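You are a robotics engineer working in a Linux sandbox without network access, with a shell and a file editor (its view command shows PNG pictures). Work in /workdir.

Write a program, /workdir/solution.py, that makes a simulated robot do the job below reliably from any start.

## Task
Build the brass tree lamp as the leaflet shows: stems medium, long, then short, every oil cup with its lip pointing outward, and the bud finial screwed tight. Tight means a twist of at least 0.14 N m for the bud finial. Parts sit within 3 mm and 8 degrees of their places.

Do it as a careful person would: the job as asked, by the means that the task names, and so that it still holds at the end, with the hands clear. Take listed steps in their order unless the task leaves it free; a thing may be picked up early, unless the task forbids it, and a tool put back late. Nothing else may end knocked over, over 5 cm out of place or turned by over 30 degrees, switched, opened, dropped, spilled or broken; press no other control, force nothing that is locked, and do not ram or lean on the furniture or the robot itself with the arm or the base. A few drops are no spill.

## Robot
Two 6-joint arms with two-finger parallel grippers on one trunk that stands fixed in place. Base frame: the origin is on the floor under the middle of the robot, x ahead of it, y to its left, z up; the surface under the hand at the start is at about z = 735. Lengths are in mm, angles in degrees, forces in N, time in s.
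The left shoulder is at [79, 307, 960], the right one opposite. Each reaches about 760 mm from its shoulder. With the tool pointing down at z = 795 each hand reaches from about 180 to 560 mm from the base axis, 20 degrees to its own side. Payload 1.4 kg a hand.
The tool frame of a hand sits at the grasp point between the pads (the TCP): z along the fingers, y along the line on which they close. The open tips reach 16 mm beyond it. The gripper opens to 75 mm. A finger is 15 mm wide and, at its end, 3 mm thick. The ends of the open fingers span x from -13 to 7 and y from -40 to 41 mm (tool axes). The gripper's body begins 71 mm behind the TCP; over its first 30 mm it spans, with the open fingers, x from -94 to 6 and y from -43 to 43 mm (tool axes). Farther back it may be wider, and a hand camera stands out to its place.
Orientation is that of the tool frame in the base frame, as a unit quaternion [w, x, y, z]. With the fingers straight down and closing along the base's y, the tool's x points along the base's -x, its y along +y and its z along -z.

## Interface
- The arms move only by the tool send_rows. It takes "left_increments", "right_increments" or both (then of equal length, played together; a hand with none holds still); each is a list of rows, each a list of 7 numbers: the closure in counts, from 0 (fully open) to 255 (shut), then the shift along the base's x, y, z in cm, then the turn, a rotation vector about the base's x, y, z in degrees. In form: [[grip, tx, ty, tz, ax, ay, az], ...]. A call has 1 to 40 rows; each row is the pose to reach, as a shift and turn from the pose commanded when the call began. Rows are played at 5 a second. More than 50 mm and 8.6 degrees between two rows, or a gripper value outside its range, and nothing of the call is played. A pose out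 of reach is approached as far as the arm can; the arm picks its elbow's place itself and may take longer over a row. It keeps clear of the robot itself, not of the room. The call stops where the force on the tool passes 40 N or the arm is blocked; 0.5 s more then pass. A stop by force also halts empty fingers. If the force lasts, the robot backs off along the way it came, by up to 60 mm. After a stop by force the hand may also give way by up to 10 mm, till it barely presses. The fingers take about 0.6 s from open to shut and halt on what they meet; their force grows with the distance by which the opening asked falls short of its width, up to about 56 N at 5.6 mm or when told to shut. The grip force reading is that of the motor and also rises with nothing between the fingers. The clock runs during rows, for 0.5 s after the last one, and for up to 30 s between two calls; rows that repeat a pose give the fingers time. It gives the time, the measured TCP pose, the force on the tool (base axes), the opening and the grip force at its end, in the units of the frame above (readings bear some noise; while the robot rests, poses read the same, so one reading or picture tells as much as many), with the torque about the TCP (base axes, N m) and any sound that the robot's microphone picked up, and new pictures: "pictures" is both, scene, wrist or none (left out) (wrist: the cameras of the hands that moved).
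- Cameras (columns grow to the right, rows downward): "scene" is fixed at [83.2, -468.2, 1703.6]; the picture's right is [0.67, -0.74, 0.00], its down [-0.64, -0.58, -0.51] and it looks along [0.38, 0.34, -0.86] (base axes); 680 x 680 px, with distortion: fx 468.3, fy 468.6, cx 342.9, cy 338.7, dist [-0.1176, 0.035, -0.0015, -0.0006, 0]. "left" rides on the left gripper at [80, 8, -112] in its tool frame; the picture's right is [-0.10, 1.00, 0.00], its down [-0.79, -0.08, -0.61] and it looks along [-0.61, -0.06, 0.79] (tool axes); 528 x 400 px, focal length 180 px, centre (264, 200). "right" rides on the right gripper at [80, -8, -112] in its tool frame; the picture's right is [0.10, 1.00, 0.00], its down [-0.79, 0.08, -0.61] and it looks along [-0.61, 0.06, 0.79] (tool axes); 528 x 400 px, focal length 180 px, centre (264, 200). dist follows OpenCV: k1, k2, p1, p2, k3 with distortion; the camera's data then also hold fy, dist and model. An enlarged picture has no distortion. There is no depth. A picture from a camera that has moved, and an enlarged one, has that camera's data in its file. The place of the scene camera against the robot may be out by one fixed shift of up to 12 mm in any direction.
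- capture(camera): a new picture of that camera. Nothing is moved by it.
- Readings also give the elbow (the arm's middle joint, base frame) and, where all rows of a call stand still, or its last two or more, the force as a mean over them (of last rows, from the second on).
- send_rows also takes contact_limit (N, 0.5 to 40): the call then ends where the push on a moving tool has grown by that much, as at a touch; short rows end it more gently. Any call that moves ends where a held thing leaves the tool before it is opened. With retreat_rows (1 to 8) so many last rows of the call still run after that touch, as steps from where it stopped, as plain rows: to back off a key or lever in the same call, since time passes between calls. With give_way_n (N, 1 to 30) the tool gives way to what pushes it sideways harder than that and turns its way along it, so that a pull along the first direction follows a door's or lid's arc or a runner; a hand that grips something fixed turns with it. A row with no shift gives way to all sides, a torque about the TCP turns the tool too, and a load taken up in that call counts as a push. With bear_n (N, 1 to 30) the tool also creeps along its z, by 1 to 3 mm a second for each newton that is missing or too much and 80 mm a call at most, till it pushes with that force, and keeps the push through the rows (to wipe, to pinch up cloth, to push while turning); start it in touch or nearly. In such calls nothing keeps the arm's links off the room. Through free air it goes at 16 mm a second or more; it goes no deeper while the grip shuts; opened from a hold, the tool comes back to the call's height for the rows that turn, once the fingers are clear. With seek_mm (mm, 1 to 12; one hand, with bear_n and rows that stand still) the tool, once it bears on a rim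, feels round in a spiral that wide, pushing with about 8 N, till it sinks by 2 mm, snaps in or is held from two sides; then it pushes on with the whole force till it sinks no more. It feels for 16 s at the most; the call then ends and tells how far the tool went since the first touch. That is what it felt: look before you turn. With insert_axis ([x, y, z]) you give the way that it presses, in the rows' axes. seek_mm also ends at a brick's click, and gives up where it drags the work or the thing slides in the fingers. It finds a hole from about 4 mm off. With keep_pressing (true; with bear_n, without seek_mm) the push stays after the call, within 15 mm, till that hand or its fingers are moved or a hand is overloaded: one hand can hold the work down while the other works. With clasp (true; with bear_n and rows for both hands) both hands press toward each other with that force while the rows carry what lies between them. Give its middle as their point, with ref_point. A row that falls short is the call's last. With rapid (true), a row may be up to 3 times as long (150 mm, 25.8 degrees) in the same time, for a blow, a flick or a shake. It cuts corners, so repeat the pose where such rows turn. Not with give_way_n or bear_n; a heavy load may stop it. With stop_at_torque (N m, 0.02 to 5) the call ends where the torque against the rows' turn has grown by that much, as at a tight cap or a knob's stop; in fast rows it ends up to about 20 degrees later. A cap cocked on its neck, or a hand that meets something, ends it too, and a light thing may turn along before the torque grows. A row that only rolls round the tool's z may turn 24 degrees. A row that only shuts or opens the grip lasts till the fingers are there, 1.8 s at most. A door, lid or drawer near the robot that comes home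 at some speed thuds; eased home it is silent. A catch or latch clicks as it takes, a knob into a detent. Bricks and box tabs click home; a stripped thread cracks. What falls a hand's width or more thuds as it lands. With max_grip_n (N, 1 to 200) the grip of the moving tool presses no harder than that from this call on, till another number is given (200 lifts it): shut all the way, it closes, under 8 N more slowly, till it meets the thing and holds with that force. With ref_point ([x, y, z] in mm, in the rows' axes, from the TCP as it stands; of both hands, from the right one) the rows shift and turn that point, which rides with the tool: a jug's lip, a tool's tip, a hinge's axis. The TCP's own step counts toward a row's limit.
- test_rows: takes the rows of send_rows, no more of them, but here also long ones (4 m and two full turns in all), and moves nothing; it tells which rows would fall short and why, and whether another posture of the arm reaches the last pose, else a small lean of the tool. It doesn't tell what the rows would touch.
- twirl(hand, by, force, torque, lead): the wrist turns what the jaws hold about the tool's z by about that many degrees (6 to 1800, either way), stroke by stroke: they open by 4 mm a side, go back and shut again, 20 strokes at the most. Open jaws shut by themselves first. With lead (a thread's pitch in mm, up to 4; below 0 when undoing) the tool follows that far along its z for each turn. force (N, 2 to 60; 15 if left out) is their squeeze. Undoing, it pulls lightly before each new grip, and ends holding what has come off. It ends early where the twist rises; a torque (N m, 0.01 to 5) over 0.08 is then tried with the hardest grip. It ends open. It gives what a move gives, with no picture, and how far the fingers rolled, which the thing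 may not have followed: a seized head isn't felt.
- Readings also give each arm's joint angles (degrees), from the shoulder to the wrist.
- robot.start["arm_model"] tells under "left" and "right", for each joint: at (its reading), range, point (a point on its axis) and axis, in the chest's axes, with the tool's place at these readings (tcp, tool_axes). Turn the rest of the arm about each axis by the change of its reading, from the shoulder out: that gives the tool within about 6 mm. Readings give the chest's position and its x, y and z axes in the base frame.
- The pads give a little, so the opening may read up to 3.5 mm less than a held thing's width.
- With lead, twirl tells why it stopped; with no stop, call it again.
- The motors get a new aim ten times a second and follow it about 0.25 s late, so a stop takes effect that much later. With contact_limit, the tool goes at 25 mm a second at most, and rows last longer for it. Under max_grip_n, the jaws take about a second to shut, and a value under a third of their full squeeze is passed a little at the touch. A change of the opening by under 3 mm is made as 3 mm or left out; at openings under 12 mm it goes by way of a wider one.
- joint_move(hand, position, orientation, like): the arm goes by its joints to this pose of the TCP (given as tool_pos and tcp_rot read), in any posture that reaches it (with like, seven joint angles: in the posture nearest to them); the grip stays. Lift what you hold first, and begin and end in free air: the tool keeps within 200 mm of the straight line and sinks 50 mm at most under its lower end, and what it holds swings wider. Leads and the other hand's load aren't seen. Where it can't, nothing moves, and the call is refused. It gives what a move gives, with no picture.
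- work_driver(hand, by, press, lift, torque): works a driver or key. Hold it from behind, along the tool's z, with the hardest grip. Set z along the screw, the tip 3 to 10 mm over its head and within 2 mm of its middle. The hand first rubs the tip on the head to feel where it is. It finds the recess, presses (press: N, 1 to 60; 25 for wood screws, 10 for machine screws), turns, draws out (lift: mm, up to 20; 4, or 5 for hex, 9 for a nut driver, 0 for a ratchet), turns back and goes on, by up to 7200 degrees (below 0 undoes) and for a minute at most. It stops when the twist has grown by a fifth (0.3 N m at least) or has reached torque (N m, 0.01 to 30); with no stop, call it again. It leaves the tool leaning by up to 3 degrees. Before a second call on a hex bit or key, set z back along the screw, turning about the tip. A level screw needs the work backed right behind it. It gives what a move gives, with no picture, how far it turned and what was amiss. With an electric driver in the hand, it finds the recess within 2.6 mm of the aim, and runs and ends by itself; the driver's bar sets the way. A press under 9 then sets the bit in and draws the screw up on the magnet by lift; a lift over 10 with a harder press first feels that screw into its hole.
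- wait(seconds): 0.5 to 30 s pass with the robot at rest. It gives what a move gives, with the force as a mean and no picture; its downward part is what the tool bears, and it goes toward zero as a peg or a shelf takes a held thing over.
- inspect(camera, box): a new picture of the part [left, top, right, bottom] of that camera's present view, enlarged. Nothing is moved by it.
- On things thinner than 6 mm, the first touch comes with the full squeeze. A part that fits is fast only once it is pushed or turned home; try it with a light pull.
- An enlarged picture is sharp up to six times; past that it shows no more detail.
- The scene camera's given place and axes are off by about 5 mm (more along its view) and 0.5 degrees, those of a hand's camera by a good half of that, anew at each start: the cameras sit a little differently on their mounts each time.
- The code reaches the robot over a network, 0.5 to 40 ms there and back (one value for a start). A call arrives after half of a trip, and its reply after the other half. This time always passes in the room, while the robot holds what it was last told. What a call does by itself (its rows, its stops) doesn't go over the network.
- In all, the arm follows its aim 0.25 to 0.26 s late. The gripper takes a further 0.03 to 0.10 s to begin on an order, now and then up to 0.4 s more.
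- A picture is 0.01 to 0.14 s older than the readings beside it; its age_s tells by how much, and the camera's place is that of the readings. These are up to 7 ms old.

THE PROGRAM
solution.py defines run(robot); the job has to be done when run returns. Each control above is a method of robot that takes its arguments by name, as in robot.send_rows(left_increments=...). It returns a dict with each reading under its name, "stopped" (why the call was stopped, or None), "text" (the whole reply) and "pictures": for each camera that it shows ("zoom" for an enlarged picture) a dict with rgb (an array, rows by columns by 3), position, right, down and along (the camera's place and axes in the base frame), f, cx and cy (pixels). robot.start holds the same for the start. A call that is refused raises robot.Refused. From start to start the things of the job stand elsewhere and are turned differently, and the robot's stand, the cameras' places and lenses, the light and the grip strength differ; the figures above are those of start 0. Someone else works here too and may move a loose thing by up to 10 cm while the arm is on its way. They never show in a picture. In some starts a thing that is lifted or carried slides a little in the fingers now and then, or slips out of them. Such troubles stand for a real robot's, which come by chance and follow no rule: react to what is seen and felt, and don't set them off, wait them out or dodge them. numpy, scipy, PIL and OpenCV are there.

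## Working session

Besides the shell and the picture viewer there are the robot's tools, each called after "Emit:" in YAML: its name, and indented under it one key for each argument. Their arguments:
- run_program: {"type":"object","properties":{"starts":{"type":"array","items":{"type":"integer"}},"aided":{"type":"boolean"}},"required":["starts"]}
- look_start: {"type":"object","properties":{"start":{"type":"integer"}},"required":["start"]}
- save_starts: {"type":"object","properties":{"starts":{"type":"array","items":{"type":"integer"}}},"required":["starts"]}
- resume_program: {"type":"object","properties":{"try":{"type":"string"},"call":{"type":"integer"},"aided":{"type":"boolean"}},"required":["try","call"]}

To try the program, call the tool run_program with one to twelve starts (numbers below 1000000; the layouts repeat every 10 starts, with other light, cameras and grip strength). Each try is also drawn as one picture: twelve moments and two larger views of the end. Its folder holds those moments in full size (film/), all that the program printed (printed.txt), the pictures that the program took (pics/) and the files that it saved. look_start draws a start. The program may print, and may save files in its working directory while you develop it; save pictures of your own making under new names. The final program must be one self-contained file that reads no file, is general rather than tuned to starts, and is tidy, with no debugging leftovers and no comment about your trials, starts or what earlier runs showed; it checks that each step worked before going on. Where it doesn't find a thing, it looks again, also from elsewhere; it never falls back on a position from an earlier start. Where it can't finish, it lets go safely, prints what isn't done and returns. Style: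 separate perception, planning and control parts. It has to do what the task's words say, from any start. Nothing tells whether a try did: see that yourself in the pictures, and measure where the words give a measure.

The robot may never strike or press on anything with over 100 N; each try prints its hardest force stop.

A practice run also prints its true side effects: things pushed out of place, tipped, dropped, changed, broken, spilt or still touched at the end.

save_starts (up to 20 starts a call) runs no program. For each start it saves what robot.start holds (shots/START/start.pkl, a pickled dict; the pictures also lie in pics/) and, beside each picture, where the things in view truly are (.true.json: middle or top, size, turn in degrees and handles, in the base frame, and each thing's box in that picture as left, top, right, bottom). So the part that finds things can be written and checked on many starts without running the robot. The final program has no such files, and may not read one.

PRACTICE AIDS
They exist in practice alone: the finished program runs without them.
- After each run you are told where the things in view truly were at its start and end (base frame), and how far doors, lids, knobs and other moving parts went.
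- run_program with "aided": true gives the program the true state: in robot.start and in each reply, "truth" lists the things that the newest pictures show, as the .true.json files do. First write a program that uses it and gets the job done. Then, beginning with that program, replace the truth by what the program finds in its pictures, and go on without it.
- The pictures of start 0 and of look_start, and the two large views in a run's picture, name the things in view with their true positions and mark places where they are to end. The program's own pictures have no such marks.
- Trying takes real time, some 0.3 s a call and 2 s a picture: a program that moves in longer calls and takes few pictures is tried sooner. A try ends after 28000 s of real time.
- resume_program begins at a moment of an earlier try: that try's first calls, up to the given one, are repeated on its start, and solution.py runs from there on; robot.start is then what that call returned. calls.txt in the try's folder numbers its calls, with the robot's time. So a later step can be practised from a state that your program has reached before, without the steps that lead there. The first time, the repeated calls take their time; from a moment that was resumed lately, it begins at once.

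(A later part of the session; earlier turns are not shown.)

```bash
cd /workdir; cat dev/src/c_vision.py
```

```text
# ======================================================================================
# Perception: fitting outlines of known shapes to pictures
# ======================================================================================

FIXED = (0.0,) * 6


class Body:
    """Something with an uncertain pose. spread: its doubt in degrees about, and mm along, x, y, z."""

    def __init__(self, pieces, pose, spread=FIXED, colour="brass", kind=None):
        self.pieces, self.pose, self.spread = pieces, pose, spread
        self.colour, self.kind = colour, kind
        self.covariance = None
        self.match = 0.0

    @classmethod
    def of(cls, kind, pose, spread=FIXED):
        return cls(kind.pieces, pose, spread, kind=kind)

    @property
    def middle(self):
        return self.pose[:3, :3] @ self.kind.middle + self.pose[:3, 3]

    @property
    def points(self):
        return apply(self.pose, self.kind.points)


def colour_map(rgb, colour):
    """How much each pixel looks like brass, like a green board or like the dark gripper."""
    r, g, b = np.moveaxis(cv2.GaussianBlur(rgb, (0, 0), 0.7).astype(np.float32), 2, 0)
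    if colour == "green":
        return np.clip((g - (r + b) / 2) / (g + 8) / 0.2, -0.5, 1.5)
    if colour == "dark":
        return np.clip(2.6 - np.log(np.maximum(g, b) + 10) / 2, 0, 1) * 2
    yellow = np.clip(((np.minimum(1.15 * r, g) - b) / (g + 8) - 0.14) / 0.4, 0, 1)
    glare = np.clip((np.minimum(r, g + 10) - 205) / 40, 0, 1)
    return np.minimum(yellow + glare, 1)


class Picture:
    """A pinhole picture. eye: the Body that holds its camera's pose; screens: (pose, Shell) of what may hide things."""

    def __init__(self, rgb, focal, centre, eye, screens=()):
        self.rgb, self.focal, self.centre = rgb, focal, np.asarray(centre, float)
        self.eye = eye
        self.screens = [(invert(pose) @ eye.pose, shell) for pose, shell in screens]
        self.size = np.array(rgb.shape[1::-1])
        self._maps = {}

    def loosened(self, doubt):
        """The same picture with a camera of its own, which a fit may shift by about that much."""
        picture = copy.copy(self)
        picture.eye = Body([], self.eye.pose, (0, 0, 0) + (doubt,) * 3)
        return picture

    def map(self, colour):
        if colour not in self._maps:
            self._maps[colour] = colour_map(self.rgb, colour)
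        return self._maps[colour]

    def local(self, points):
        return (points - self.eye.pose[:3, 3]) @ self.eye.pose[:3, :3]

    def project(self, points):
        local = self.local(points)
        return self.centre + self.focal * local[..., :2] / np.maximum(local[..., 2:], 1.0), local[..., 2]

    def on_plane(self, pixels, z):
        """Where the rays through the pixels meet the level plane at z."""
        pixels = np.asarray(pixels, float)
        rays = np.concatenate([(pixels - self.centre) / self.focal, np.ones_like(pixels[..., :1])], -1)
        rays, origin = rays @ self.eye.pose[:3, :3].T, self.eye.pose[:3, 3]
        return origin + rays * (z - origin[2]) / np.minimum(rays[..., 2:], -1e-3)

    def pixels_per_mm(self, point):
        return self.focal / max(self.local(point)[2], 20.0)

    def shows(self, points):
        pixels, depth = self.project(points)
        seen = (depth > 15) & ((pixels > 3) & (pixels < self.size - 4)).all(-1)
        local = self.local(points)
        for camera, shell in self.screens:
            for solid in shell.solids:
                seen[seen] = ~solid.hides(camera[:3, 3], apply(camera, local[seen]), margin=0.8)
        return seen

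    def clear_view(self, body, clutter):
        """The share of the part that is in view and apart from the clutter."""
        points = body.points[::4]
        return np.mean(self.shows(points) & (self.sample(self.mask(clutter), self.project(points)[0])[:, 0] == 0))

    def screened(self):
        """The mask of the pixels at the rim and of those that the robot itself may cover."""
        mask = self.mask([Body([solid.corners for solid in shell.solids], self.eye.pose @ invert(camera))
                          for camera, shell in self.screens])
        return cv2.rectangle(mask, (0, 0), tuple(int(side) - 1 for side in self.size), 1, 1)

    @staticmethod
    def sample(image, pixels):
        grid = pixels.astype(np.float32).reshape(len(pixels), -1, 2)
        return cv2.remap(image, grid, None, cv2.INTER_LINEAR, borderMode=cv2.BORDER_REPLICATE)

    def hulls(self, body):
        """For each convex piece: the points, pixels and depths of its outline's corners."""
        for piece in body.pieces:
            points = apply(body.pose, piece)
            pixels, depth = self.project(points)
            if depth.min() > 10 and (pixels.max(0) > 0).all() and (pixels.min(0) < self.size).all():
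                order = cv2.convexHull(pixels.astype(np.float32), returnPoints=False)[:, 0]
                yield points[order], pixels[order], depth[order]

    def mask(self, bodies):
        mask = np.zeros(self.rgb.shape[:2], np.uint8)
        for body in bodies:
            for _, pixels, _ in self.hulls(body):
                cv2.fillConvexPoly(mask, np.round(pixels * 16).astype(np.int32), 1, shift=4)
        return mask

    def outline(self, body, clutter=None, step=3.0):
        """Points, pixels and outward normals along the visible outline, where it is clear of the clutter mask."""
        rows = [np.zeros((0, 7))]
        mask = np.zeros(self.rgb.shape[:2], np.uint8) if clutter is None else clutter.copy()
        for points, pixels, depth in self.hulls(body):
            cv2.fillConvexPoly(mask, np.round(pixels * 16).astype(np.int32), 1, shift=4)
            sides = np.roll(pixels, -1, 0) - pixels
            lengths = norm(sides) + 1e-9
            ends = np.cumsum(lengths)
            along = np.arange(step / 2, ends[-1], step)
            i = np.searchsorted(ends, along)
            j = (i + 1) % len(pixels)
            share = 1 - (ends[i] - along) / lengths[i]
            blend = (share * depth[i] / (share * depth[i] + (1 - share) * depth[j]))[:, None]
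            rows.append(np.hstack([points[i] * (1 - blend) + points[j] * blend,
                                   pixels[i] + share[:, None] * sides[i],
                                   sides[i][:, ::-1] * [1, -1] / lengths[i, None]]))
        rows = np.vstack(rows)
        rows = rows[((rows[:, 3:5] > 3) & (rows[:, 3:5] < self.size - 4)).all(1)]
        u, v = np.round(rows[:, 3:5] + 2 * rows[:, 5:]).astype(int).T
        rows = rows[mask[v, u] == 0]
        rows = rows[self.shows(rows[:, :3])]
        return rows[:, :3], rows[:, 3:5], rows[:, 5:]

    def edge_offsets(self, colour, pixels, normals, reach):
        """How far along each normal the colour ends, and how clear that edge is (0 to 1)."""
        steps = np.arange(-int(reach) - 2, int(reach) + 3)
        profile = self.sample(self.map(colour), pixels[:, None] + steps[:, None] * normals[:, None])
        drop = profile[:, :-4] - profile[:, 4:]
        best = np.argmax(drop * (1 - 0.6 * (steps[2:-2] / (reach + 1)) ** 2), 1)
        clarity = np.clip((drop[np.arange(len(best)), best] - 0.12) / 0.3, 0, 1)
        offsets = steps[2:-2][best].astype(float)
        half = 1.5 if self.focal < 250 else 2.0
        for _ in range(2):
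            steps = offsets[:, None] + np.linspace(half, -half, 7)
            light = (self.sample(self.rgb, pixels[:, None] + steps[..., None] * normals[:, None]) / 16.0) ** 2
            contrast = np.maximum.accumulate(norm(light - light[:, :1]), 1)
            offsets += (((contrast.sum(1) / (contrast[:, -1] + 1) - 0.5) / 6 - 0.5) * 2 * half).clip(-0.7, 0.7)
        return offsets, clarity


def edge_equations(picture, body, clutter, reach):
    """Measured edge offsets of a body, with their rates of change under twists of body and camera."""
    points, pixels, normals = picture.outline(body, clutter)
    if len(points) == 0:
        return None
    offsets, clarity = picture.edge_offsets(body.colour, pixels, normals, reach)
    rate = np.c_[picture.focal * normals, -((pixels - picture.centre) * normals).sum(1)]
    rate = rate / picture.local(points)[:, 2:] @ picture.eye.pose[:3, :3].T
    rates = [np.c_[np.radians(np.cross(points - item.pose[:3, 3], rate)), rate] for item in (body, picture.eye)]
    return offsets, clarity, rates[0], -rates[1]


def fit(pictures, bodies, reaches, clutter=()):
    """Moves the bodies and cameras, within their spreads, till the outlines lie on the edges.

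    reaches: how far to look for edges in each round, in pixels. Each body's match becomes
    the share of its visible outline that then lies on an edge.
    """
    items = list(dict.fromkeys([*bodies, *(picture.eye for picture in pictures)]))
    slots = {item: slice(6 * i, 6 * i + 6) for i, item in enumerate(items)}
    priors = [item.pose for item in items]
    stiffness = np.maximum(np.concatenate([item.spread for item in items]), 1e-3) ** -2.0
    still = {picture: picture.mask(clutter) for picture in pictures}
    for body in bodies:
        body.match = 0.0
    for reach in reaches:
        blocks = []
        for picture, (index, body) in itertools.product(pictures, enumerate(bodies)):
            others = [other for other in bodies if other is not body and other.colour == "brass"]
            found = edge_equations(picture, body, still[picture] | picture.mask(others), reach)
            if found is not None:
                rates = np.zeros((len(found[0]), len(stiffness)))
                rates[:, slots[body]], rates[:, slots[picture.eye]] = found[2:]
                blocks.append((found[0], found[1], rates, np.full(len(rates), index)))
        if not blocks:
            return
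        offsets, clarity, rates, owners = (np.concatenate(column) for column in zip(*blocks))
        drift = np.concatenate([twist_between(prior, item.pose) for prior, item in zip(priors, items)])
        scale, change = max(0.7, reach / 4), np.zeros(len(stiffness))
        for _ in range(5):
            weights = clarity / (scale ** 2 + (offsets - rates @ change) ** 2) / 4
            information = rates.T @ (rates * weights[:, None]) + np.diag(stiffness)
            change = np.linalg.solve(information, rates.T @ (weights * offsets) - stiffness * drift)
        for item in items:
            item.pose = nudge(item.pose, change[slots[item]])
    on_edge = (clarity > 0.3) * np.clip(2.2 - np.abs(offsets - rates @ change), 0, 1)
    covariance = np.linalg.inv(information)
    for item in items:
        item.covariance = covariance[slots[item], slots[item]]
    for index, body in enumerate(bodies):
        body.match = on_edge[owners == index].sum() / (np.sum(owners == index) + 5)


def image_shift(picture, body, radius, clutter=()):
    """The shift across the view, up to radius mm, that best lays the body's outline on the picture's edges."""
    points, pixels, normals = picture.outline(body, picture.mask(clutter))
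    if len(points) < 10:
        return np.zeros(3)
    scale = picture.pixels_per_mm(points.mean(0))
    step = max(1.0, radius * scale / 16)
    pixels, normals = pixels[::len(pixels) // 150 + 1], normals[::len(pixels) // 150 + 1]
    image = cv2.GaussianBlur(picture.map(body.colour), (0, 0), step * 0.6)
    shifts = box(np.arange(-16, 17), np.arange(-16, 17), [0])[:, :2] * step
    inner, outer = (picture.sample(image, shifts[:, None] + pixels + side * step * normals) for side in (-1, 1))
    score = (inner - outer).mean(1) * (1 - 0.25 * (norm(shifts) / (radius * scale + 1)) ** 2)
    return picture.eye.pose[:3, :2] @ shifts[np.argmax(score)] / scale


def best_turn(pictures, body, clutter=()):
    """The turn about its own axis that best lays the lip or the arms of a part on brass."""
    angles = wrap(np.arange(0, 360 / body.kind.folds, 5.0), 360 / body.kind.folds)
    points = apply(body.pose @ turn("z", angles), body.kind.extra_clusters.reshape(-1, 3)[::3])
    score = -np.abs(angles) / 2000
    for picture in pictures:
        pixels = picture.project(points)[0]
        seen = picture.shows(points.reshape(-1, 3)).reshape(len(angles), -1)
        core = Body(body.kind.core, body.pose)
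        seen &= picture.sample(picture.mask([core, *clutter]), pixels) == 0
        score = score + ((picture.sample(picture.map("brass"), pixels) - 0.3) * seen).mean(1)
    return turn("z", angles[np.argmax(score)])


def track(picture, body, radius, clutter=(), any_turn=False):
    """Fits one body that is known to within radius mm."""
    body.pose = shift(image_shift(picture, body, radius, clutter)) @ body.pose
    if any_turn and body.kind.folds:
        body.pose = body.pose @ best_turn([picture], body, clutter)
    fit([picture], [body], (12, 8, 6, 4, 3, 3), clutter)


def measured(picture, body, radius, spread, clutter=(), any_turn=False):
    """A copy of the part, fitted to the picture; it may lie up to radius mm from where it is thought to be."""
    copied = Body.of(body.kind, body.pose, spread)
    track(picture, copied, radius, clutter, any_turn)
    copied.match *= min(1.0, brass_share([picture], copied) / 0.7)
    return copied


def find_mount(picture, opening):
    """Fits the picture's camera, given in the tool frame, to the fingers that it shows."""
    tips, roots = (Body([apply(finger, piece) for finger in finger_poses(opening) for piece in pieces],
                        np.eye(4), colour="dark") for pieces in (FINGER_PIECES[:2], FINGER_PIECES[2:]))
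    picture.eye.pose = shift(-image_shift(picture, tips, 9.0, [roots])) @ picture.eye.pose
    fit([picture], [tips], (12, 8, 6, 4, 3, 3), [roots])
    return tips.match


def board_body(size, pose, spread=FIXED):
    return Body([box((-size[0] / 2, size[0] / 2), (-size[1] / 2, size[1] / 2), [0])], pose, spread, "green")


def find_board(picture, size, near_y):
    """Looks for a green board of that size in the table's half round near_y; gives its rough pose."""
    cell = 4.0
    xs, ys = np.arange(150, 850, cell), np.arange(near_y - 450, near_y + 450, cell)
    ground = box(xs, ys, [BOARD_Z])
    pixels = picture.project(ground)[0].reshape(len(xs), len(ys), 2)
    green = picture.sample(picture.map("green"), pixels)
    seen = picture.shows(ground).reshape(green.shape)
    brass = picture.sample(picture.map("brass"), pixels) > 0.6
    evidence = (np.clip((green - 0.6) * 4, -1, 1) * (seen & ~brass)).astype(np.float32)
    half = int(max(size) / 2 / cell) + 12
    offsets = box(np.arange(-half, half + 1), np.arange(-half, half + 1), [0]) * cell
    evidence = cv2.copyMakeBorder(evidence, half, half, half, half, cv2.BORDER_CONSTANT, value=0)
    best = (-np.inf,)
    for yaw in np.arange(-21, 22, 3.0):
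        outside = (np.abs(apply(turn("z", -yaw), offsets)[:, :2]) - np.divide(size, 2)).max(1)
        template = np.select([outside < 0, outside < 25], [1, -1], 0).reshape(2 * half + 1, -1)
        _, score, _, (j, i) = cv2.minMaxLoc(cv2.matchTemplate(evidence, template.astype(np.float32), cv2.TM_CCORR))
        best = max(best, (score * cell ** 2 / np.prod(size), xs[i], ys[j], yaw))
    score, x, y, yaw = best
    return shift(x, y, BOARD_Z) @ turn("z", yaw) if score > 0.35 else None


def board_shift(picture, body, radius):
    """The level shift, up to radius mm, that best lays the lowest ring of a round body on brass."""
    steps = np.arange(-radius, radius + 1, 5.0)
    shifts, size = box(steps, steps, [0]), body.kind.corners[:, 0].max()
    inner, outer = (picture.sample(picture.map("brass"), picture.project(
        shifts[:, None] + apply(body.pose, ring(size + gap, 5, 24)))[0]).mean(1) for gap in (-8, 8))
    return shifts[np.argmax(inner - outer)]


def resting_attitudes(kind, tilt):
    """The attitudes in which to look for a part that rests at this tilt."""
    for azimuth in np.arange(0, 180 if kind.reversible else 360, 22.5) if tilt else [0]:
        step = 45 if tilt else 7.5 if kind.reach else 15
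        for roll in np.arange(0, 360 / kind.folds, step) if kind.folds else [0]:
            yield turn("z", azimuth) @ turn("y", tilt) @ turn("z", roll)


def resting_spread(pose):
    return (0.3, 0.3, 10, 8, 8, 0.8) if tilt_of(pose) < 5 else (10, 10, 10, 8, 8, 1.5)


class Blob:
    """A patch of brass pixels. unseen: the mask of the picture's pixels that tell nothing."""

    def __init__(self, picture, mask, unseen):
        self.picture, self.mask, self.unseen = picture, mask, unseen
        self.pixels = np.argwhere(mask)[:, ::-1]
        self.centre = self.pixels.mean(0)
        self.spot = picture.on_plane(self.centre, BOARD_Z + 8)
        self.scale = picture.pixels_per_mm(self.spot)
        self.area = len(self.pixels) / self.scale ** 2
        self.cut = np.count_nonzero(cv2.dilate(mask, np.ones((7, 7), np.uint8)) & unseen) / np.sqrt(len(self.pixels))

    def covered(self, mask):
        return mask[self.pixels[:, 1], self.pixels[:, 0]].mean()

    def guesses(self, kind, tilt, support):
        """Poses in which such a part would look most like the blob, as (score, Body), the best first."""
        picture, zoom = self.picture, min(1.0, 0.9 / self.scale)
        half = int((kind.radius * 1.5 + 8) * self.scale * zoom)
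        slack = int(np.ptp(self.pixels, axis=0).max() * zoom / 2)
        crop, size = np.c_[np.eye(2) * zoom, half + slack - self.centre * zoom], (2 * (half + slack),) * 2
        brass = cv2.warpAffine(self.mask.astype(np.float32), crop, size)
        seen = cv2.warpAffine(1 - 0.8 * self.unseen.astype(np.float32), crop, size, borderValue=0.2)
        canvas = Picture(np.zeros((2 * half, 2 * half), np.uint8), picture.focal * zoom,
                         (picture.centre - self.centre) * zoom + half, picture.eye)
        rim = np.ones((2 * int(4 * self.scale * zoom) + 1,) * 2, np.uint8)
        guesses, floor = [], support(self.spot)
        for attitude in resting_attitudes(kind, tilt):
            middle = attitude[:3, :3] @ kind.middle
            height = middle[2] - (kind.corners @ attitude[2, :3]).min()
            body = Body.of(kind, shift(picture.on_plane(self.centre, floor + height) - middle) @ attitude, resting_spread(attitude))
            mask = canvas.mask([body])
            inside, whole, around = (cv2.matchTemplate(image, template.astype(np.float32), cv2.TM_CCORR) for image, template
                                     in ((brass, mask), (seen, mask), (brass, cv2.dilate(mask, rim) - mask)))
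            _, score, _, place = cv2.minMaxLoc(inside / (whole + around + 0.15 * (brass.sum() - inside) + 1))
            pixel = self.centre + (np.array(place) - slack) / zoom
            height += support(picture.on_plane(pixel, BOARD_Z + height))
            body.pose = shift(picture.on_plane(pixel, height) - middle) @ attitude
            guesses.append((score, body))
        return sorted(guesses, key=lambda guess: -guess[0])


def brass_blobs(picture, unseen, explained, zone):
    """The blobs of a part's size that lie in the zone and that the explained bodies do not account for."""
    unseen = unseen | cv2.dilate(picture.mask(explained), np.ones((9, 9), np.uint8))
    brass = cv2.morphologyEx((picture.map("brass") > 0.45).astype(np.uint8), cv2.MORPH_CLOSE, np.ones((5, 5), np.uint8))
    brass = cv2.morphologyEx(brass & (1 - unseen), cv2.MORPH_OPEN, np.ones((3, 3), np.uint8))
    count, labels, stats, _ = cv2.connectedComponentsWithStats(brass)
    blobs = [Blob(picture, (labels == label).astype(np.uint8), unseen)
             for label in range(1, count) if stats[label, cv2.CC_STAT_AREA] > 60]
    return [blob for blob in blobs if zone.distance(blob.spot) < 0 and 350 < blob.area < 14000
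            and norm(blob.spot - picture.eye.pose[:3, 3]) < 500]


def brass_share(pictures, body):
    """The share of the body's visible bulk that looks like brass."""
    inner = body.middle + (body.points - body.middle) * (1.0 if body.kind.reach else 0.7)
    values = []
    for picture in pictures:
        points = inner[picture.shows(inner)]
        if len(points):
            values.extend(picture.sample(picture.map("brass"), picture.project(points)[0])[:, 0] > 0.4)
    return np.mean(values) if values else 0.0


def explain_blob(pictures, blob, kinds, known, support):
    """The parts that could explain a blob, fitted to all the pictures; the best match first."""
    guesses = []
    for kind, tilt in [(kind, tilt) for kind in kinds for tilt in kind.tilts]:
        plain = max([score for score, _ in guesses], default=0)
        if blob.area > (1400 if kind.reach else 0) and not (kind.folds and tilt and plain > 0.93):
            guesses += blob.guesses(kind, tilt, support)[:(1, 2, 2, 5)[2 * bool(tilt) + bool(kind.folds)]]
    top = max([score for score, _ in guesses], default=0)
    bodies = [body for score, body in guesses if score > max(top - 0.2, 0.45)]
    for body in bodies:
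        views = [picture.loosened(1.2) for picture in pictures if picture.shows(body.points[::8]).any()]
        fit(views, [body], (10, 6, 4), known)
        if body.kind is CUP:
            body.pose = body.pose @ best_turn(views, body, known)
        fit(views, [body], (4, 3, 2), known)
        body.match *= min(1.0, brass_share(views, body) / 0.8) * blob.covered(blob.picture.mask([body])) ** 0.15
        body.match -= 0.09 * (tilt_of(body.pose) > 12)
    return sorted((body for body in bodies if body.match > 0.45), key=lambda body: -body.match)


def find_parts(pictures, wanted, known, ignored, support, zone):
    """Finds loose parts.

    wanted: their kinds, one entry for each part; known: brass that is accounted for; ignored: Bodies whose
    pixels do not count; support(point): the height of the surface there; zone: the Convex that parts lie in.
    """
    unseen = {picture: picture.mask(ignored) | picture.screened() for picture in pictures}
    findings = []
    for _ in range(2 * len(wanted) + 4):
        explained = known + [bodies[0] for bodies in findings]
        blobs = [blob for picture in pictures for blob in brass_blobs(picture, unseen[picture], explained, zone)]
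        if not blobs:
            break
        blob = max(blobs, key=lambda blob: np.sqrt(blob.scale) * blob.area ** 0.3 / (1 + 2 * blob.cut))
        bodies = explain_blob(pictures, blob, list(dict.fromkeys(wanted)), explained, support)
        if bodies and all(norm(bodies[0].middle - other[0].middle) > 22 for other in findings):
            findings.append(bodies)
        else:
            unseen[blob.picture] |= blob.mask
    options = [[next((body for body in bodies if body.kind is kind), None) for kind in wanted] for bodies in findings]
    matches = np.array([[body.match if body else 0 for body in row] for row in options]).reshape(-1, len(wanted))
    return [options[i][j] for i, j in zip(*linear_sum_assignment(-matches ** 2)) if matches[i, j] > 0.5]
```

```bash
cd /workdir; cat dev/src/d_planning.py dev/src/e_control.py
```

```text
# ======================================================================================
# Planning: the work place, grasps, moves, views and paths
# ======================================================================================

CLEAR_ENOUGH = 14.0
HOVER_Z = 850.0
STOP_COST = 7.0
GRIP_POINT = np.array([-3.0, 0.0, 7.5])
AROUND = np.arange(0.0, 360.0, 10.0)
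LEANS = np.array([8, 16, 24, 32, 39, 45, 51, 54, 57, 60, 66, 74, 82.0])
PITCHES = np.concatenate([np.r_[-90, -LEANS[::-1], 0, LEANS] + half for half in (0, 180)])


class Obstacles:
    """What an arm has to stay clear of: convex solids, and clusters of points on smaller things."""

    def __init__(self, solids, clusters):
        self.solids, self.clusters = solids, clusters
        self.centres = (clusters.max(1) + clusters.min(1)) / 2
        self.radii = norm(clusters - self.centres[:, None]).max(1)

    def clearance(self, shells, enough=CLEAR_ENOUGH):
        """The least distance, up to enough, for each of many postures given as (poses, Shell) pairs."""
        least = np.full(len(shells[0][0]), enough)
        for poses, shell in shells:
            live = np.flatnonzero(least > -5)
            middles, radius = apply(poses[live], shell.middle[None])[:, 0], shell.radius + enough
            for solid in self.solids:
                rows = live[solid.distance(middles) < radius]
                least[rows] = np.minimum(least[rows], solid.distance(apply(poses[rows], shell.points)).min(1))
            rows, columns = np.nonzero((cdist(middles, self.centres) < radius + self.radii) & (least[live, None] > -5))
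            rows = live[rows]
            local = ((self.centres[columns] - poses[rows, :3, 3])[:, None] @ poses[rows, :3, :3])[:, 0]
            for solid in shell.solids:
                near = solid.distance(local) - self.radii[columns] < least[rows]
                frames = poses[rows[near]]
                points = (self.clusters[columns[near]] - frames[:, None, :3, 3]) @ frames[:, :3, :3]
                np.minimum.at(least, rows[near], solid.distance(points).min(1))
        return least

    def blocking(self, eyes, target):
        """How many clusters lie on the line of sight from each eye to the target."""
        rays, offsets = eyes - target, self.centres - target
        along = rays / norm(rays)[:, None] @ offsets.T
        across = np.sqrt(np.maximum(norm(offsets) ** 2 - along ** 2, 0))
        return ((along > 35) & (along < norm(rays)[:, None]) & (across < self.radii + 8)).sum(1)


class Scene:
    """What is known of the work place."""

    def __init__(self):
        self.work_board = self.parts_board = self.foot = None
        self.loose, self.fitted = [], []

    @property
    def boards(self):
        return [board for board in (self.work_board, self.parts_board) if board is not None]

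    @property
    def lamp(self):
        return [self.foot] + self.fitted if self.foot else []

    @property
    def pegs(self):
        return apply(self.work_board.pose, np.c_[PEGS, np.zeros(len(PEGS))])

    @property
    def zone(self):
        """Where loose parts can be."""
        return Convex(apply(self.work_board.pose, box((-260, 235), (-380, 765), (-60, 100))))

    @property
    def leaflet(self):
        return Body([box([122], (-230, 230), (-12, 60))], self.parts_board.pose)

    def edge_distance(self, point):
        """How far the point lies outside the nearest board; negative over one."""
        return min((np.abs(apply(invert(board.pose), point[None])[0]) - board.pieces[0].max(0))[:2].max()
                   for board in self.boards)

    def support(self, point):
        return BOARD_Z if self.edge_distance(point) < 0 else TABLE_Z

    def furniture(self, floor):
        """Solids for the table (filled up to the floor height), the robot's stand and all round the boards."""
        pieces = [box((-500, 1500), (-1500, 1500), (0, floor)), box((-500, 165), (-700, 700), (0, 900))]
        pieces += [box((-100, 140), (y - 55, y + 55), (0, 1010)) for y in (-300, 300)]
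        pieces += [apply(board.pose, np.vstack([board.pieces[0], board.pieces[0] - 50 * UP])) for board in self.boards]
        if self.foot is None:
            pieces.append(box((370, 1500), (-1500, 1500), (0, 1000)))
        else:
            behind = box((232, 900), (-1000, 1500), (-100, 300))
            leaflet = np.vstack([box((116, 300), (330, 770), [-15]), box((215, 300), (330, 770), [290])])
            beside = box((-260, 300), (750, 1200), (-100, 100))
            pieces += [apply(self.work_board.pose, piece) for piece in (behind, leaflet, beside)]
        return [Convex(piece) for piece in pieces]

    def obstacles(self, without=None, floor=TABLE_Z, others=()):
        clusters = [CUP.clusters[:0], *others]
        clusters += [apply(body.pose, body.kind.clusters) for body in self.lamp + self.loose if body is not without]
        if self.work_board is not None:
            clusters += [clustered(np.vstack([ring(3.5, z, 4) for z in (4, 8, 12)])) + peg for peg in self.pegs]
        return Obstacles(self.furniture(floor), np.concatenate(clusters))

    def finished(self):
        """The scene as it would be with the whole lamp built, and the loose parts still where they are."""
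        scene = copy.copy(self)
        scene.fitted = [Body.of(kind, self.seat(kind)) for kind in STACK]
        scene.fitted += [Body.of(CUP, socket) for crown in scene.fitted for socket in sockets_of(crown)]
        return scene

    def seat(self, kind):
        """Where a part of the stack belongs on the rod."""
        height = COLLAR_HEIGHT + sum(below.height for below in STACK[:STACK.index(kind)])
        return self.foot.pose @ shift(0, 0, height) @ turn("z", CROWN_YAW.get(kind, 0.0))


def sockets_of(crown):
    """The poses of a crown's cups, each with its lip outward."""
    count = crown.kind.folds if crown.kind.reach else 0
    return [crown.pose @ turn("z", 360.0 * k / count) @ shift(crown.kind.reach, 0, SOCKET_FLOOR) for k in range(count)]


class Grasps:
    """All the grasps of one kind of part, as a table of tool poses in the part's frame.

    Rows go round the part's axis. Columns pitch the hand against that axis; the last two take the part by its ends.
    """

    def __init__(self, kind):
        self.kind = kind
        across = shift(0, 0, kind.grip_height) @ tool_attitude(0.0, PITCHES)
        by_ends = shift(kind.middle) @ tool_attitude(0.0, 90.0) @ turn("z", [90.0, -90.0])
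        self.poses = turn("z", AROUND)[:, None] @ np.concatenate([across, by_ends]) @ shift(-GRIP_POINT)
        self.widths = np.tile(np.r_[[kind.grip_width] * len(PITCHES), kind.height, kind.height], (len(AROUND), 1))
        self.openings = np.minimum(self.widths + 15, MAX_OPENING)
        extras = Obstacles([], kind.extra_clusters)
        room = np.min([extras.clearance(hand_shells(self.poses.reshape(-1, 4, 4), openings.ravel()))
                       for openings in (self.openings, self.widths)], 0)
        self.costs = crowding_cost(room).reshape(self.widths.shape) / 2
        self.costs[:, -2:] += 4 if 90 in kind.tilts else np.inf

    def merged(self, costs):
        """Each grasp's least cost among those that the part's symmetry makes equal to it."""
        if self.kind.reversible:
            across = np.roll(costs[:, :-2], len(PITCHES) // 2, 1)
            costs = np.minimum(costs, np.hstack([across, costs[:, :-3:-1]]))
        folds = self.kind.folds or len(AROUND)
        return np.tile(costs.reshape(folds, -1, costs.shape[1]).min(0), (folds, 1))


def hover_height(pose):
    """The height at which the hand waits over a part at this pose."""
    return max(HOVER_Z, pose[2, 3] + 65)


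def grip_z(tools):
    return apply(tools, GRIP_POINT[None])[..., 0, 2]


def raised(tools, height):
    """The tool poses lifted till their grip points are at that height at least."""
    return shift(0.0, 0.0, np.maximum(height - grip_z(tools), 0)) @ tools


def crowding_cost(clearance, least=2.0):
    return np.where(clearance > least, 30 / (np.maximum(clearance, least) - least + 2) - 30 / (CLEAR_ENOUGH - least + 2), np.inf)


@functools.cache
def grasps_of(kind):
    return Grasps(kind)


def tool_costs(model, obstacles, tools, openings, heights, least_room=2.0):
    """How awkward each tool pose is, the way up to each of the heights (of the grip point) included."""
    joints = np.array([model.joints_for(raised(tools, height)) for height in (0, *heights)])
    leeway = model.leeway(joints).min(0)
    room = np.where(leeway > max(least_room, 0), CLEAR_ENOUGH, least_room)
    for level in joints:
        live = room > least_room
        room[live] = np.minimum(room[live], obstacles.clearance(model.shells(level[live], openings[live])))
    posture = np.nan_to_num((joints[0, :, 4] / 60) ** 2 + (joints[0, :, 5] / 120) ** 2)
    return crowding_cost(room, least_room) + 12 / np.clip(leeway, 0.5, 15) + posture + 8 * np.abs(tools[:, 2, 1])


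def grasp_costs(model, obstacles, kind, pose, heights=None):
    """The table of costs for holding a part at that pose with each of its grasps."""
    grasps = grasps_of(kind)
    tools = pose @ grasps.poses
    live = np.isfinite(grasps.costs).any(0) & (np.abs(tools[..., 2, 1]) < 0.55) & (tools[..., 2, 2] < 0.1)
    costs = np.full(live.shape, np.inf)
    costs[live] = tool_costs(model, obstacles, tools[live], grasps.openings[live], heights or [hover_height(pose)])
    return costs


class Move:
    """One arm takes the part with a grasp, and carries it to a stop on the way or, with none, to its goal."""

    def __init__(self, arm, kind, index, cost, stop):
        grasps = grasps_of(kind)
        self.arm, self.cost, self.stop = arm, cost, stop
        self.grasp, self.width, self.opening = grasps.poses[index], grasps.widths[index], grasps.openings[index]


def free_spots(scene, obstacles, kind, arms, margin):
    """Places, well apart, with level room for a part; those handy for all the arms come first."""
    spots = box(np.arange(280, 560, 12.0), np.arange(-700, 300, 12.0), [BOARD_Z])
    room = (cdist(spots[:, :2], obstacles.centres[:, :2]) - obstacles.radii / 2).min(1) - kind.radius
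    reach = cdist(spots[:, :2], [arm.model.shoulder[:2, 3] for arm in arms])
    awkward = (((reach - 390) / 90) ** 2).max(1) - np.minimum(room, 90) / 25
    chosen = []
    for index in np.argsort(awkward):
        spot, edge = spots[index], scene.edge_distance(spots[index])
        level = edge < -margin or edge > kind.radius + 8
        if room[index] > 15 and level and all(norm(spot - other) > 70 for other in chosen):
            chosen.append(spot)
            yield np.r_[spot[:2], scene.support(spot)]


def upright_stops(scene, obstacles, part, arms):
    """Stops at which the part stands, as (pose, {arm: table of costs})."""
    kind, merged = part.kind, grasps_of(part.kind).merged
    for spot in itertools.islice(free_spots(scene, obstacles, kind, arms, 20), 3):
        tables = {arm: grasp_costs(arm.model, obstacles, kind, shift(spot)) for arm in arms}
        for row in range(len(AROUND) // kind.folds if kind.folds else 1):
            yield shift(spot) @ turn("z", AROUND[row]), {arm: merged(np.roll(tables[arm], -row, 0)) for arm in arms}


def lying_stops(scene, obstacles, part, arms):
    """Stops at which the part lies as it does now, but in a better place and direction."""
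    kind, merged = part.kind, grasps_of(part.kind).merged
    for spot in itertools.islice(free_spots(scene, obstacles, kind, arms, 40), 1):
        outward = bearing(spot - arms[-1].model.shoulder[:3, 3]) - bearing(part.pose[:3, 2])
        for angle in np.arange(0, 180 if kind.reversible else 360, 45):
            attitude = turn("z", outward + angle) @ make_pose(part.pose[:3, :3], -part.pose[:3, :3] @ kind.middle)
            pose = shift(spot - UP * apply(attitude, kind.corners)[:, 2].min()) @ attitude
            yield pose, {arm: merged(grasp_costs(arm.model, obstacles, kind, pose)) for arm in arms}


def plan_move(scene, part, goal_costs, builder, helper, early=False):
    """The first move of the cheapest chain of moves to a goal at which the builder's grasps cost so much.

    early: the part is to wait at a stop that stays within reach when the lamp is built.
    """
    kind, grasps = part.kind, grasps_of(part.kind)
    arms = [builder] if part.middle[1] < scene.parts_board.pose[1, 3] - 330 else [builder, helper]
    picks = {arm: grasp_costs(arm.model, scene.obstacles(part), kind, part.pose) + grasps.costs for arm in arms}
    never = np.full(goal_costs.shape, np.inf)
    to_goal = {builder: grasps.merged(goal_costs), helper: never}
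    by_stops = {arm: never for arm in arms}
    next_stop = {arm: np.zeros(goal_costs.shape, int) for arm in arms}
    stops, least = [], min(pick.min() for pick in picks.values()) + goal_costs.min()

    def cheapest():
        moves = []
        for arm in arms:
            for ahead in [by_stops[arm]] + ([] if early else [to_goal[arm]]):
                costs = picks[arm] + ahead
                index = np.unravel_index(np.argmin(costs), costs.shape)
                if np.isfinite(costs[index]):
                    stop = stops[next_stop[arm][index]][0] if ahead is by_stops[arm] else None
                    moves.append(Move(arm, kind, index, costs[index], stop))
        return min(moves, key=lambda move: move.cost, default=None)

    for more_stops in (upright_stops, lying_stops)[:2 if tilt_of(part.pose) > 30 else 1]:
        move = cheapest()
        if move is not None and move.cost <= least + STOP_COST * (2 if stops else 1):
            break
        stops += more_stops(scene, (scene.finished() if early else scene).obstacles(part), part, arms)
        for _, (number, (pose, tables)) in itertools.product(range(2), enumerate(stops)):
            rest = min((tables[arm] + grasps.costs + np.minimum(to_goal[arm], by_stops[arm])).min() for arm in arms)
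            for arm in arms:
                costs = tables[arm] + rest + STOP_COST * (1 if tilt_of(pose) < 1 else 1.5)
                next_stop[arm][costs < by_stops[arm]] = number
                by_stops[arm] = np.minimum(by_stops[arm], costs)
    return cheapest()


def best_placing(model, obstacles, poses, in_hand, opening, heights=(HOVER_Z,)):
    """Of several poses for a held part, the one that the arm reaches best; None if it reaches none."""
    tools = poses @ invert(in_hand)
    costs = tool_costs(model, obstacles, tools, np.full(len(tools), opening), heights, least_room=-2.0)
    return poses[np.argmin(costs)] if np.isfinite(costs.min()) else None


def plan_view(model, obstacles, joints, target, azimuth, pitch, distance, roll=None):
    """Joints that show the target in the camera's free field, seen as nearly as may be from that way and distance."""
    grid = np.array(list(itertools.product((0, 15, -15, 30, -30, 50, -50, 75, -75), (0, 10, -10, 20, -20, 35),
                                           (1, 0.8, 1.25, 1.6), (0, 30, -30, 60, -60, 90, -90), (10, 22))))
    side, rise, stretch, spin, aim = grid.T
    rays = tool_attitude(azimuth + side, pitch + rise)
    tools = (shift(target) @ rays @ shift(0.0, 0.0, -distance * stretch) @ turn("z", spin + (roll or 0))
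             @ turn("y", aim) @ shift(-model.mount[:3, 3]))
    options = model.joints_for(tools)
    costs = ((side / 25) ** 2 + (rise / 14) ** 2 + (np.log(stretch) / 0.3) ** 2
             + (spin / (80 if roll is None else 25)) ** 2 + np.nan_to_num(np.abs(options - joints).max(1)) / 100)
    ranked = [i for i in np.argsort(costs) if model.leeway(options[i]) > 4]
    for batch in np.array_split(ranked, len(ranked) // 100 + 1):
        if len(batch):
            room = obstacles.clearance(model.shells(options[batch], MAX_OPENING))
            total = costs[batch] + obstacles.blocking(model.camera(options[batch])[:, :3, 3], target) / 2
            if room.max() >= CLEAR_ENOUGH:
                return options[batch[np.argmin(np.where(room >= CLEAR_ENOUGH, total, np.inf))]]
    return None


def straight_path(model, start, end, step=5.0):
    """Joints along the straight way between two tool poses."""
    twist = twist_between(start, end)
    shares = np.linspace(0, 1, int(max(norm(twist[3:]), 4 * norm(twist[:3])) / step) + 2)
    return model.joints_for(np.array([nudge(start, twist * share) for share in shares]))


def plan_travel(model, obstacles, start, goal, shells, room):
    """A path of joints that keeps that much room, less near its ends; None if there is no way.

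    shells(joints) tells the solids of the arm and of what it holds.
    """
    nodes = [start, goal]
    for end in (start, goal):
        tool = model.tool(end)
        nodes += [model.joints_for(shift(way) @ tool)
                  for way in (50 * UP, 110 * UP, 200 * UP, -60 * tool[:3, 2], -130 * tool[:3, 2])]
        nodes += [np.r_[end[0], lean, elbow, wrist, end[4:] * share]
                  for lean, elbow, wrist in ((-10, 85, 55), (-15, 110, 70), (-25, 80, 45)) for share in (1, 0)]
    nodes = nodes[:2] + [node for node in nodes[2:] if model.leeway(node) > 2]
    ends = model.tool(np.array([start, goal]))[:, :3, 3]
    room_at_ends = obstacles.clearance(shells(np.array([start, goal])), room)

    def is_free(a, b):
        joints = np.linspace(a, b, int(np.abs(a - b).max() / 2) + 2)
        wanted = (room_at_ends + cdist(model.tool(joints)[:, :3, 3], ends) * room / 250).min(1)
        return (obstacles.clearance(shells(joints), room) > np.minimum(wanted, room) - 2).all()

    queue, done = [(0.0, 0.0, [0])], set()
    while queue:
        _, length, route = heapq.heappop(queue)
        last = route[-1]
        if last in done or (last != 0 and not is_free(nodes[route[-2]], nodes[last])):
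            continue
        if last == 1:
            return np.array([nodes[i] for i in route])
        done.add(last)
        for i in set(range(len(nodes))) - done:
            longer = length + np.abs(nodes[i] - nodes[last]).max() + 5
            heapq.heappush(queue, (longer + np.abs(nodes[i] - goal).max(), longer, route + [i]))
    return None


# ======================================================================================
# Control: one arm with its gripper and camera
# ======================================================================================

ROWS_PER_SECOND = 5


class Setback(Exception):
    """A step did not work out; the job looks again and goes on from what it finds."""


def camera_pose(shot):
    axes = np.array([shot["right"], shot["down"], shot["along"]]).T
    return make_pose(Rotation.from_matrix(axes).as_matrix(), shot["position"])


class Arm:
    """Plays paths of joints as rows, works the gripper and takes pictures."""

    def __init__(self, robot, side):
        self.robot, self.side, self.reply = robot, side, robot.start
        self.commanded = self.read_pose
        self.read_mount = invert(self.commanded) @ camera_pose(robot.start["pictures"][side])
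        shoulder = np.r_[robot.start["arm_model"][side]["point"][0][:2], robot.start["chest position"][2]]
        self.model = ArmModel(shoulder, self.read_mount)
        self.closure, self.squeeze = 0.0, 200.0
        self.held, self.in_hand = None, None

    def reading(self, name):
        return np.asarray(self.reply[f"{self.side}_{name}"], float)

    @property
    def read_pose(self):
        return make_pose(Rotation.from_quat(np.roll(self.reading("tcp_rot"), -1)).as_matrix(), self.reading("tool_pos"))

    @property
    def joints(self):
        return self.model.read_joints(self.read_pose)

    @property
    def aim(self):
        return self.model.read_joints(self.commanded)

    @property
    def tool(self):
        return self.model.tool(self.joints)

    @property
    def opening(self):
        return float(self.reading("gripper_width"))

    @property
    def load(self):
        """The held part, where it is thought to be."""
        return Body.of(self.held, self.tool @ self.in_hand)

    def shells(self, joints):
        shells = self.model.shells(joints, self.opening)
        return shells + [(shells[0][0] @ self.in_hand, self.held.shell)] if self.held else shells

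    def play(self, rows_of_joints, **options):
        """Sends one row for each posture; gives why the robot stopped early, or None."""
        poses = self.model.read_pose(np.asarray(rows_of_joints))
        for first in range(0, len(poses), 40):
            twists = twist_between(self.commanded, poses[first:first + 40])
            rows = np.c_[np.full(len(twists), self.closure), twists[:, 3:] / 10, twists[:, :3]]
            self.reply = self.robot.send_rows(**{f"{self.side}_increments": rows.tolist()}, pictures="none",
                                              max_grip_n=self.squeeze, **options)
            stopped = self.reply["stopped"]
            self.track_aim(np.vstack([np.zeros(6), twists]) if stopped else twists[-1:])
            if norm(twist_between(self.commanded, self.read_pose)[3:]) > 12:
                self.commanded, stopped = self.read_pose, stopped or "fell short"
            if self.held and self.opening < 10:
                kind, self.held = self.held, None
                raise Setback(f"the {kind.name} slipped out of the fingers")
            if stopped:
                return stopped
        return None

    def track_aim(self, twists):
        """The robot's aim now lies on the line through these twists, as far along as the tool got."""
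        if len(twists) > 1:
            twists = np.vstack([np.linspace(a, b, 20) for a, b in zip(twists, twists[1:])])
        got = twist_between(self.commanded, self.read_pose)
        self.commanded = nudge(self.commanded, twists[np.argmin(norm((twists - got) * [2, 2, 2, 1, 1, 1]))])

    def settle_aim(self):
        """In free air, takes up a share of what lies between the reckoned aim and the tool."""
        self.commanded = nudge(self.commanded, 0.25 * twist_between(self.commanded, self.read_pose))

    def follow(self, path, speed=170.0, **options):
        """Moves along a path of joints at that speed (mm/s), easing in and out."""
        dense = np.vstack([np.linspace(a, b, int(np.abs(a - b).max()) + 2) for a, b in zip(path, path[1:])])
        poses = self.model.read_pose(dense)
        steps = twist_between(poses[:-1], poses[1:])
        turns = np.maximum(norm(steps[:, :3]), np.abs(np.diff(dense, axis=0)).max(1) * 0.8)
        effort = np.r_[0, np.cumsum(np.maximum(norm(steps[:, 3:]) * ROWS_PER_SECOND / speed, turns / 7.8) + 1e-9)]
        count = int(effort[-1]) + 2
        pace = np.minimum(np.minimum(np.arange(count) + 0.5, np.arange(count)[::-1] + 0.5), 1.0)
        marks = np.cumsum(pace) / pace.sum() * effort[-1]
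        return self.play(np.stack([np.interp(marks, effort, column) for column in dense.T], 1), **options)

    def slide(self, tool, speed=90.0, **options):
        """Moves the aim of the tool to a pose in a straight line."""
        path = straight_path(self.model, self.model.tool(self.aim), tool)
        if self.model.leeway(path).min() < -1:
            raise Setback("a pose is out of reach")
        return self.follow(path, speed, **options)

    def correct(self, change, speed=40.0, **options):
        """Moves the tool by a change of pose, given in the base frame."""
        return self.slide(change @ self.model.tool(self.aim), speed, **options)

    def set_opening(self, opening):
        """The fingers go to this opening during the next move."""
        self.closure = float(np.clip(255 * (1 - opening / MAX_OPENING), 0, 255))

    def open(self, opening):
        self.set_opening(opening)
        self.held = None
        self.play([self.aim] * 2)

    def shut(self, squeeze):
        self.closure, self.squeeze = 255.0, squeeze
        self.play([self.aim] * 3)

    def shoot(self, window=None):
        """A picture of the whole view or of a window in it, as (rgb, focal length, centre, joints)."""
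        if window is None:
            shot = self.robot.capture(camera=self.side)["pictures"][self.side]
        else:
            shot = self.robot.inspect(camera=self.side, box=[int(edge) for edge in window])["pictures"]["zoom"]
        joints = self.model.read_joints(camera_pose(shot) @ invert(self.read_mount))
        return np.asarray(shot["rgb"]), shot["f"], (shot["cx"] - 0.5, shot["cy"] - 0.5), joints
```

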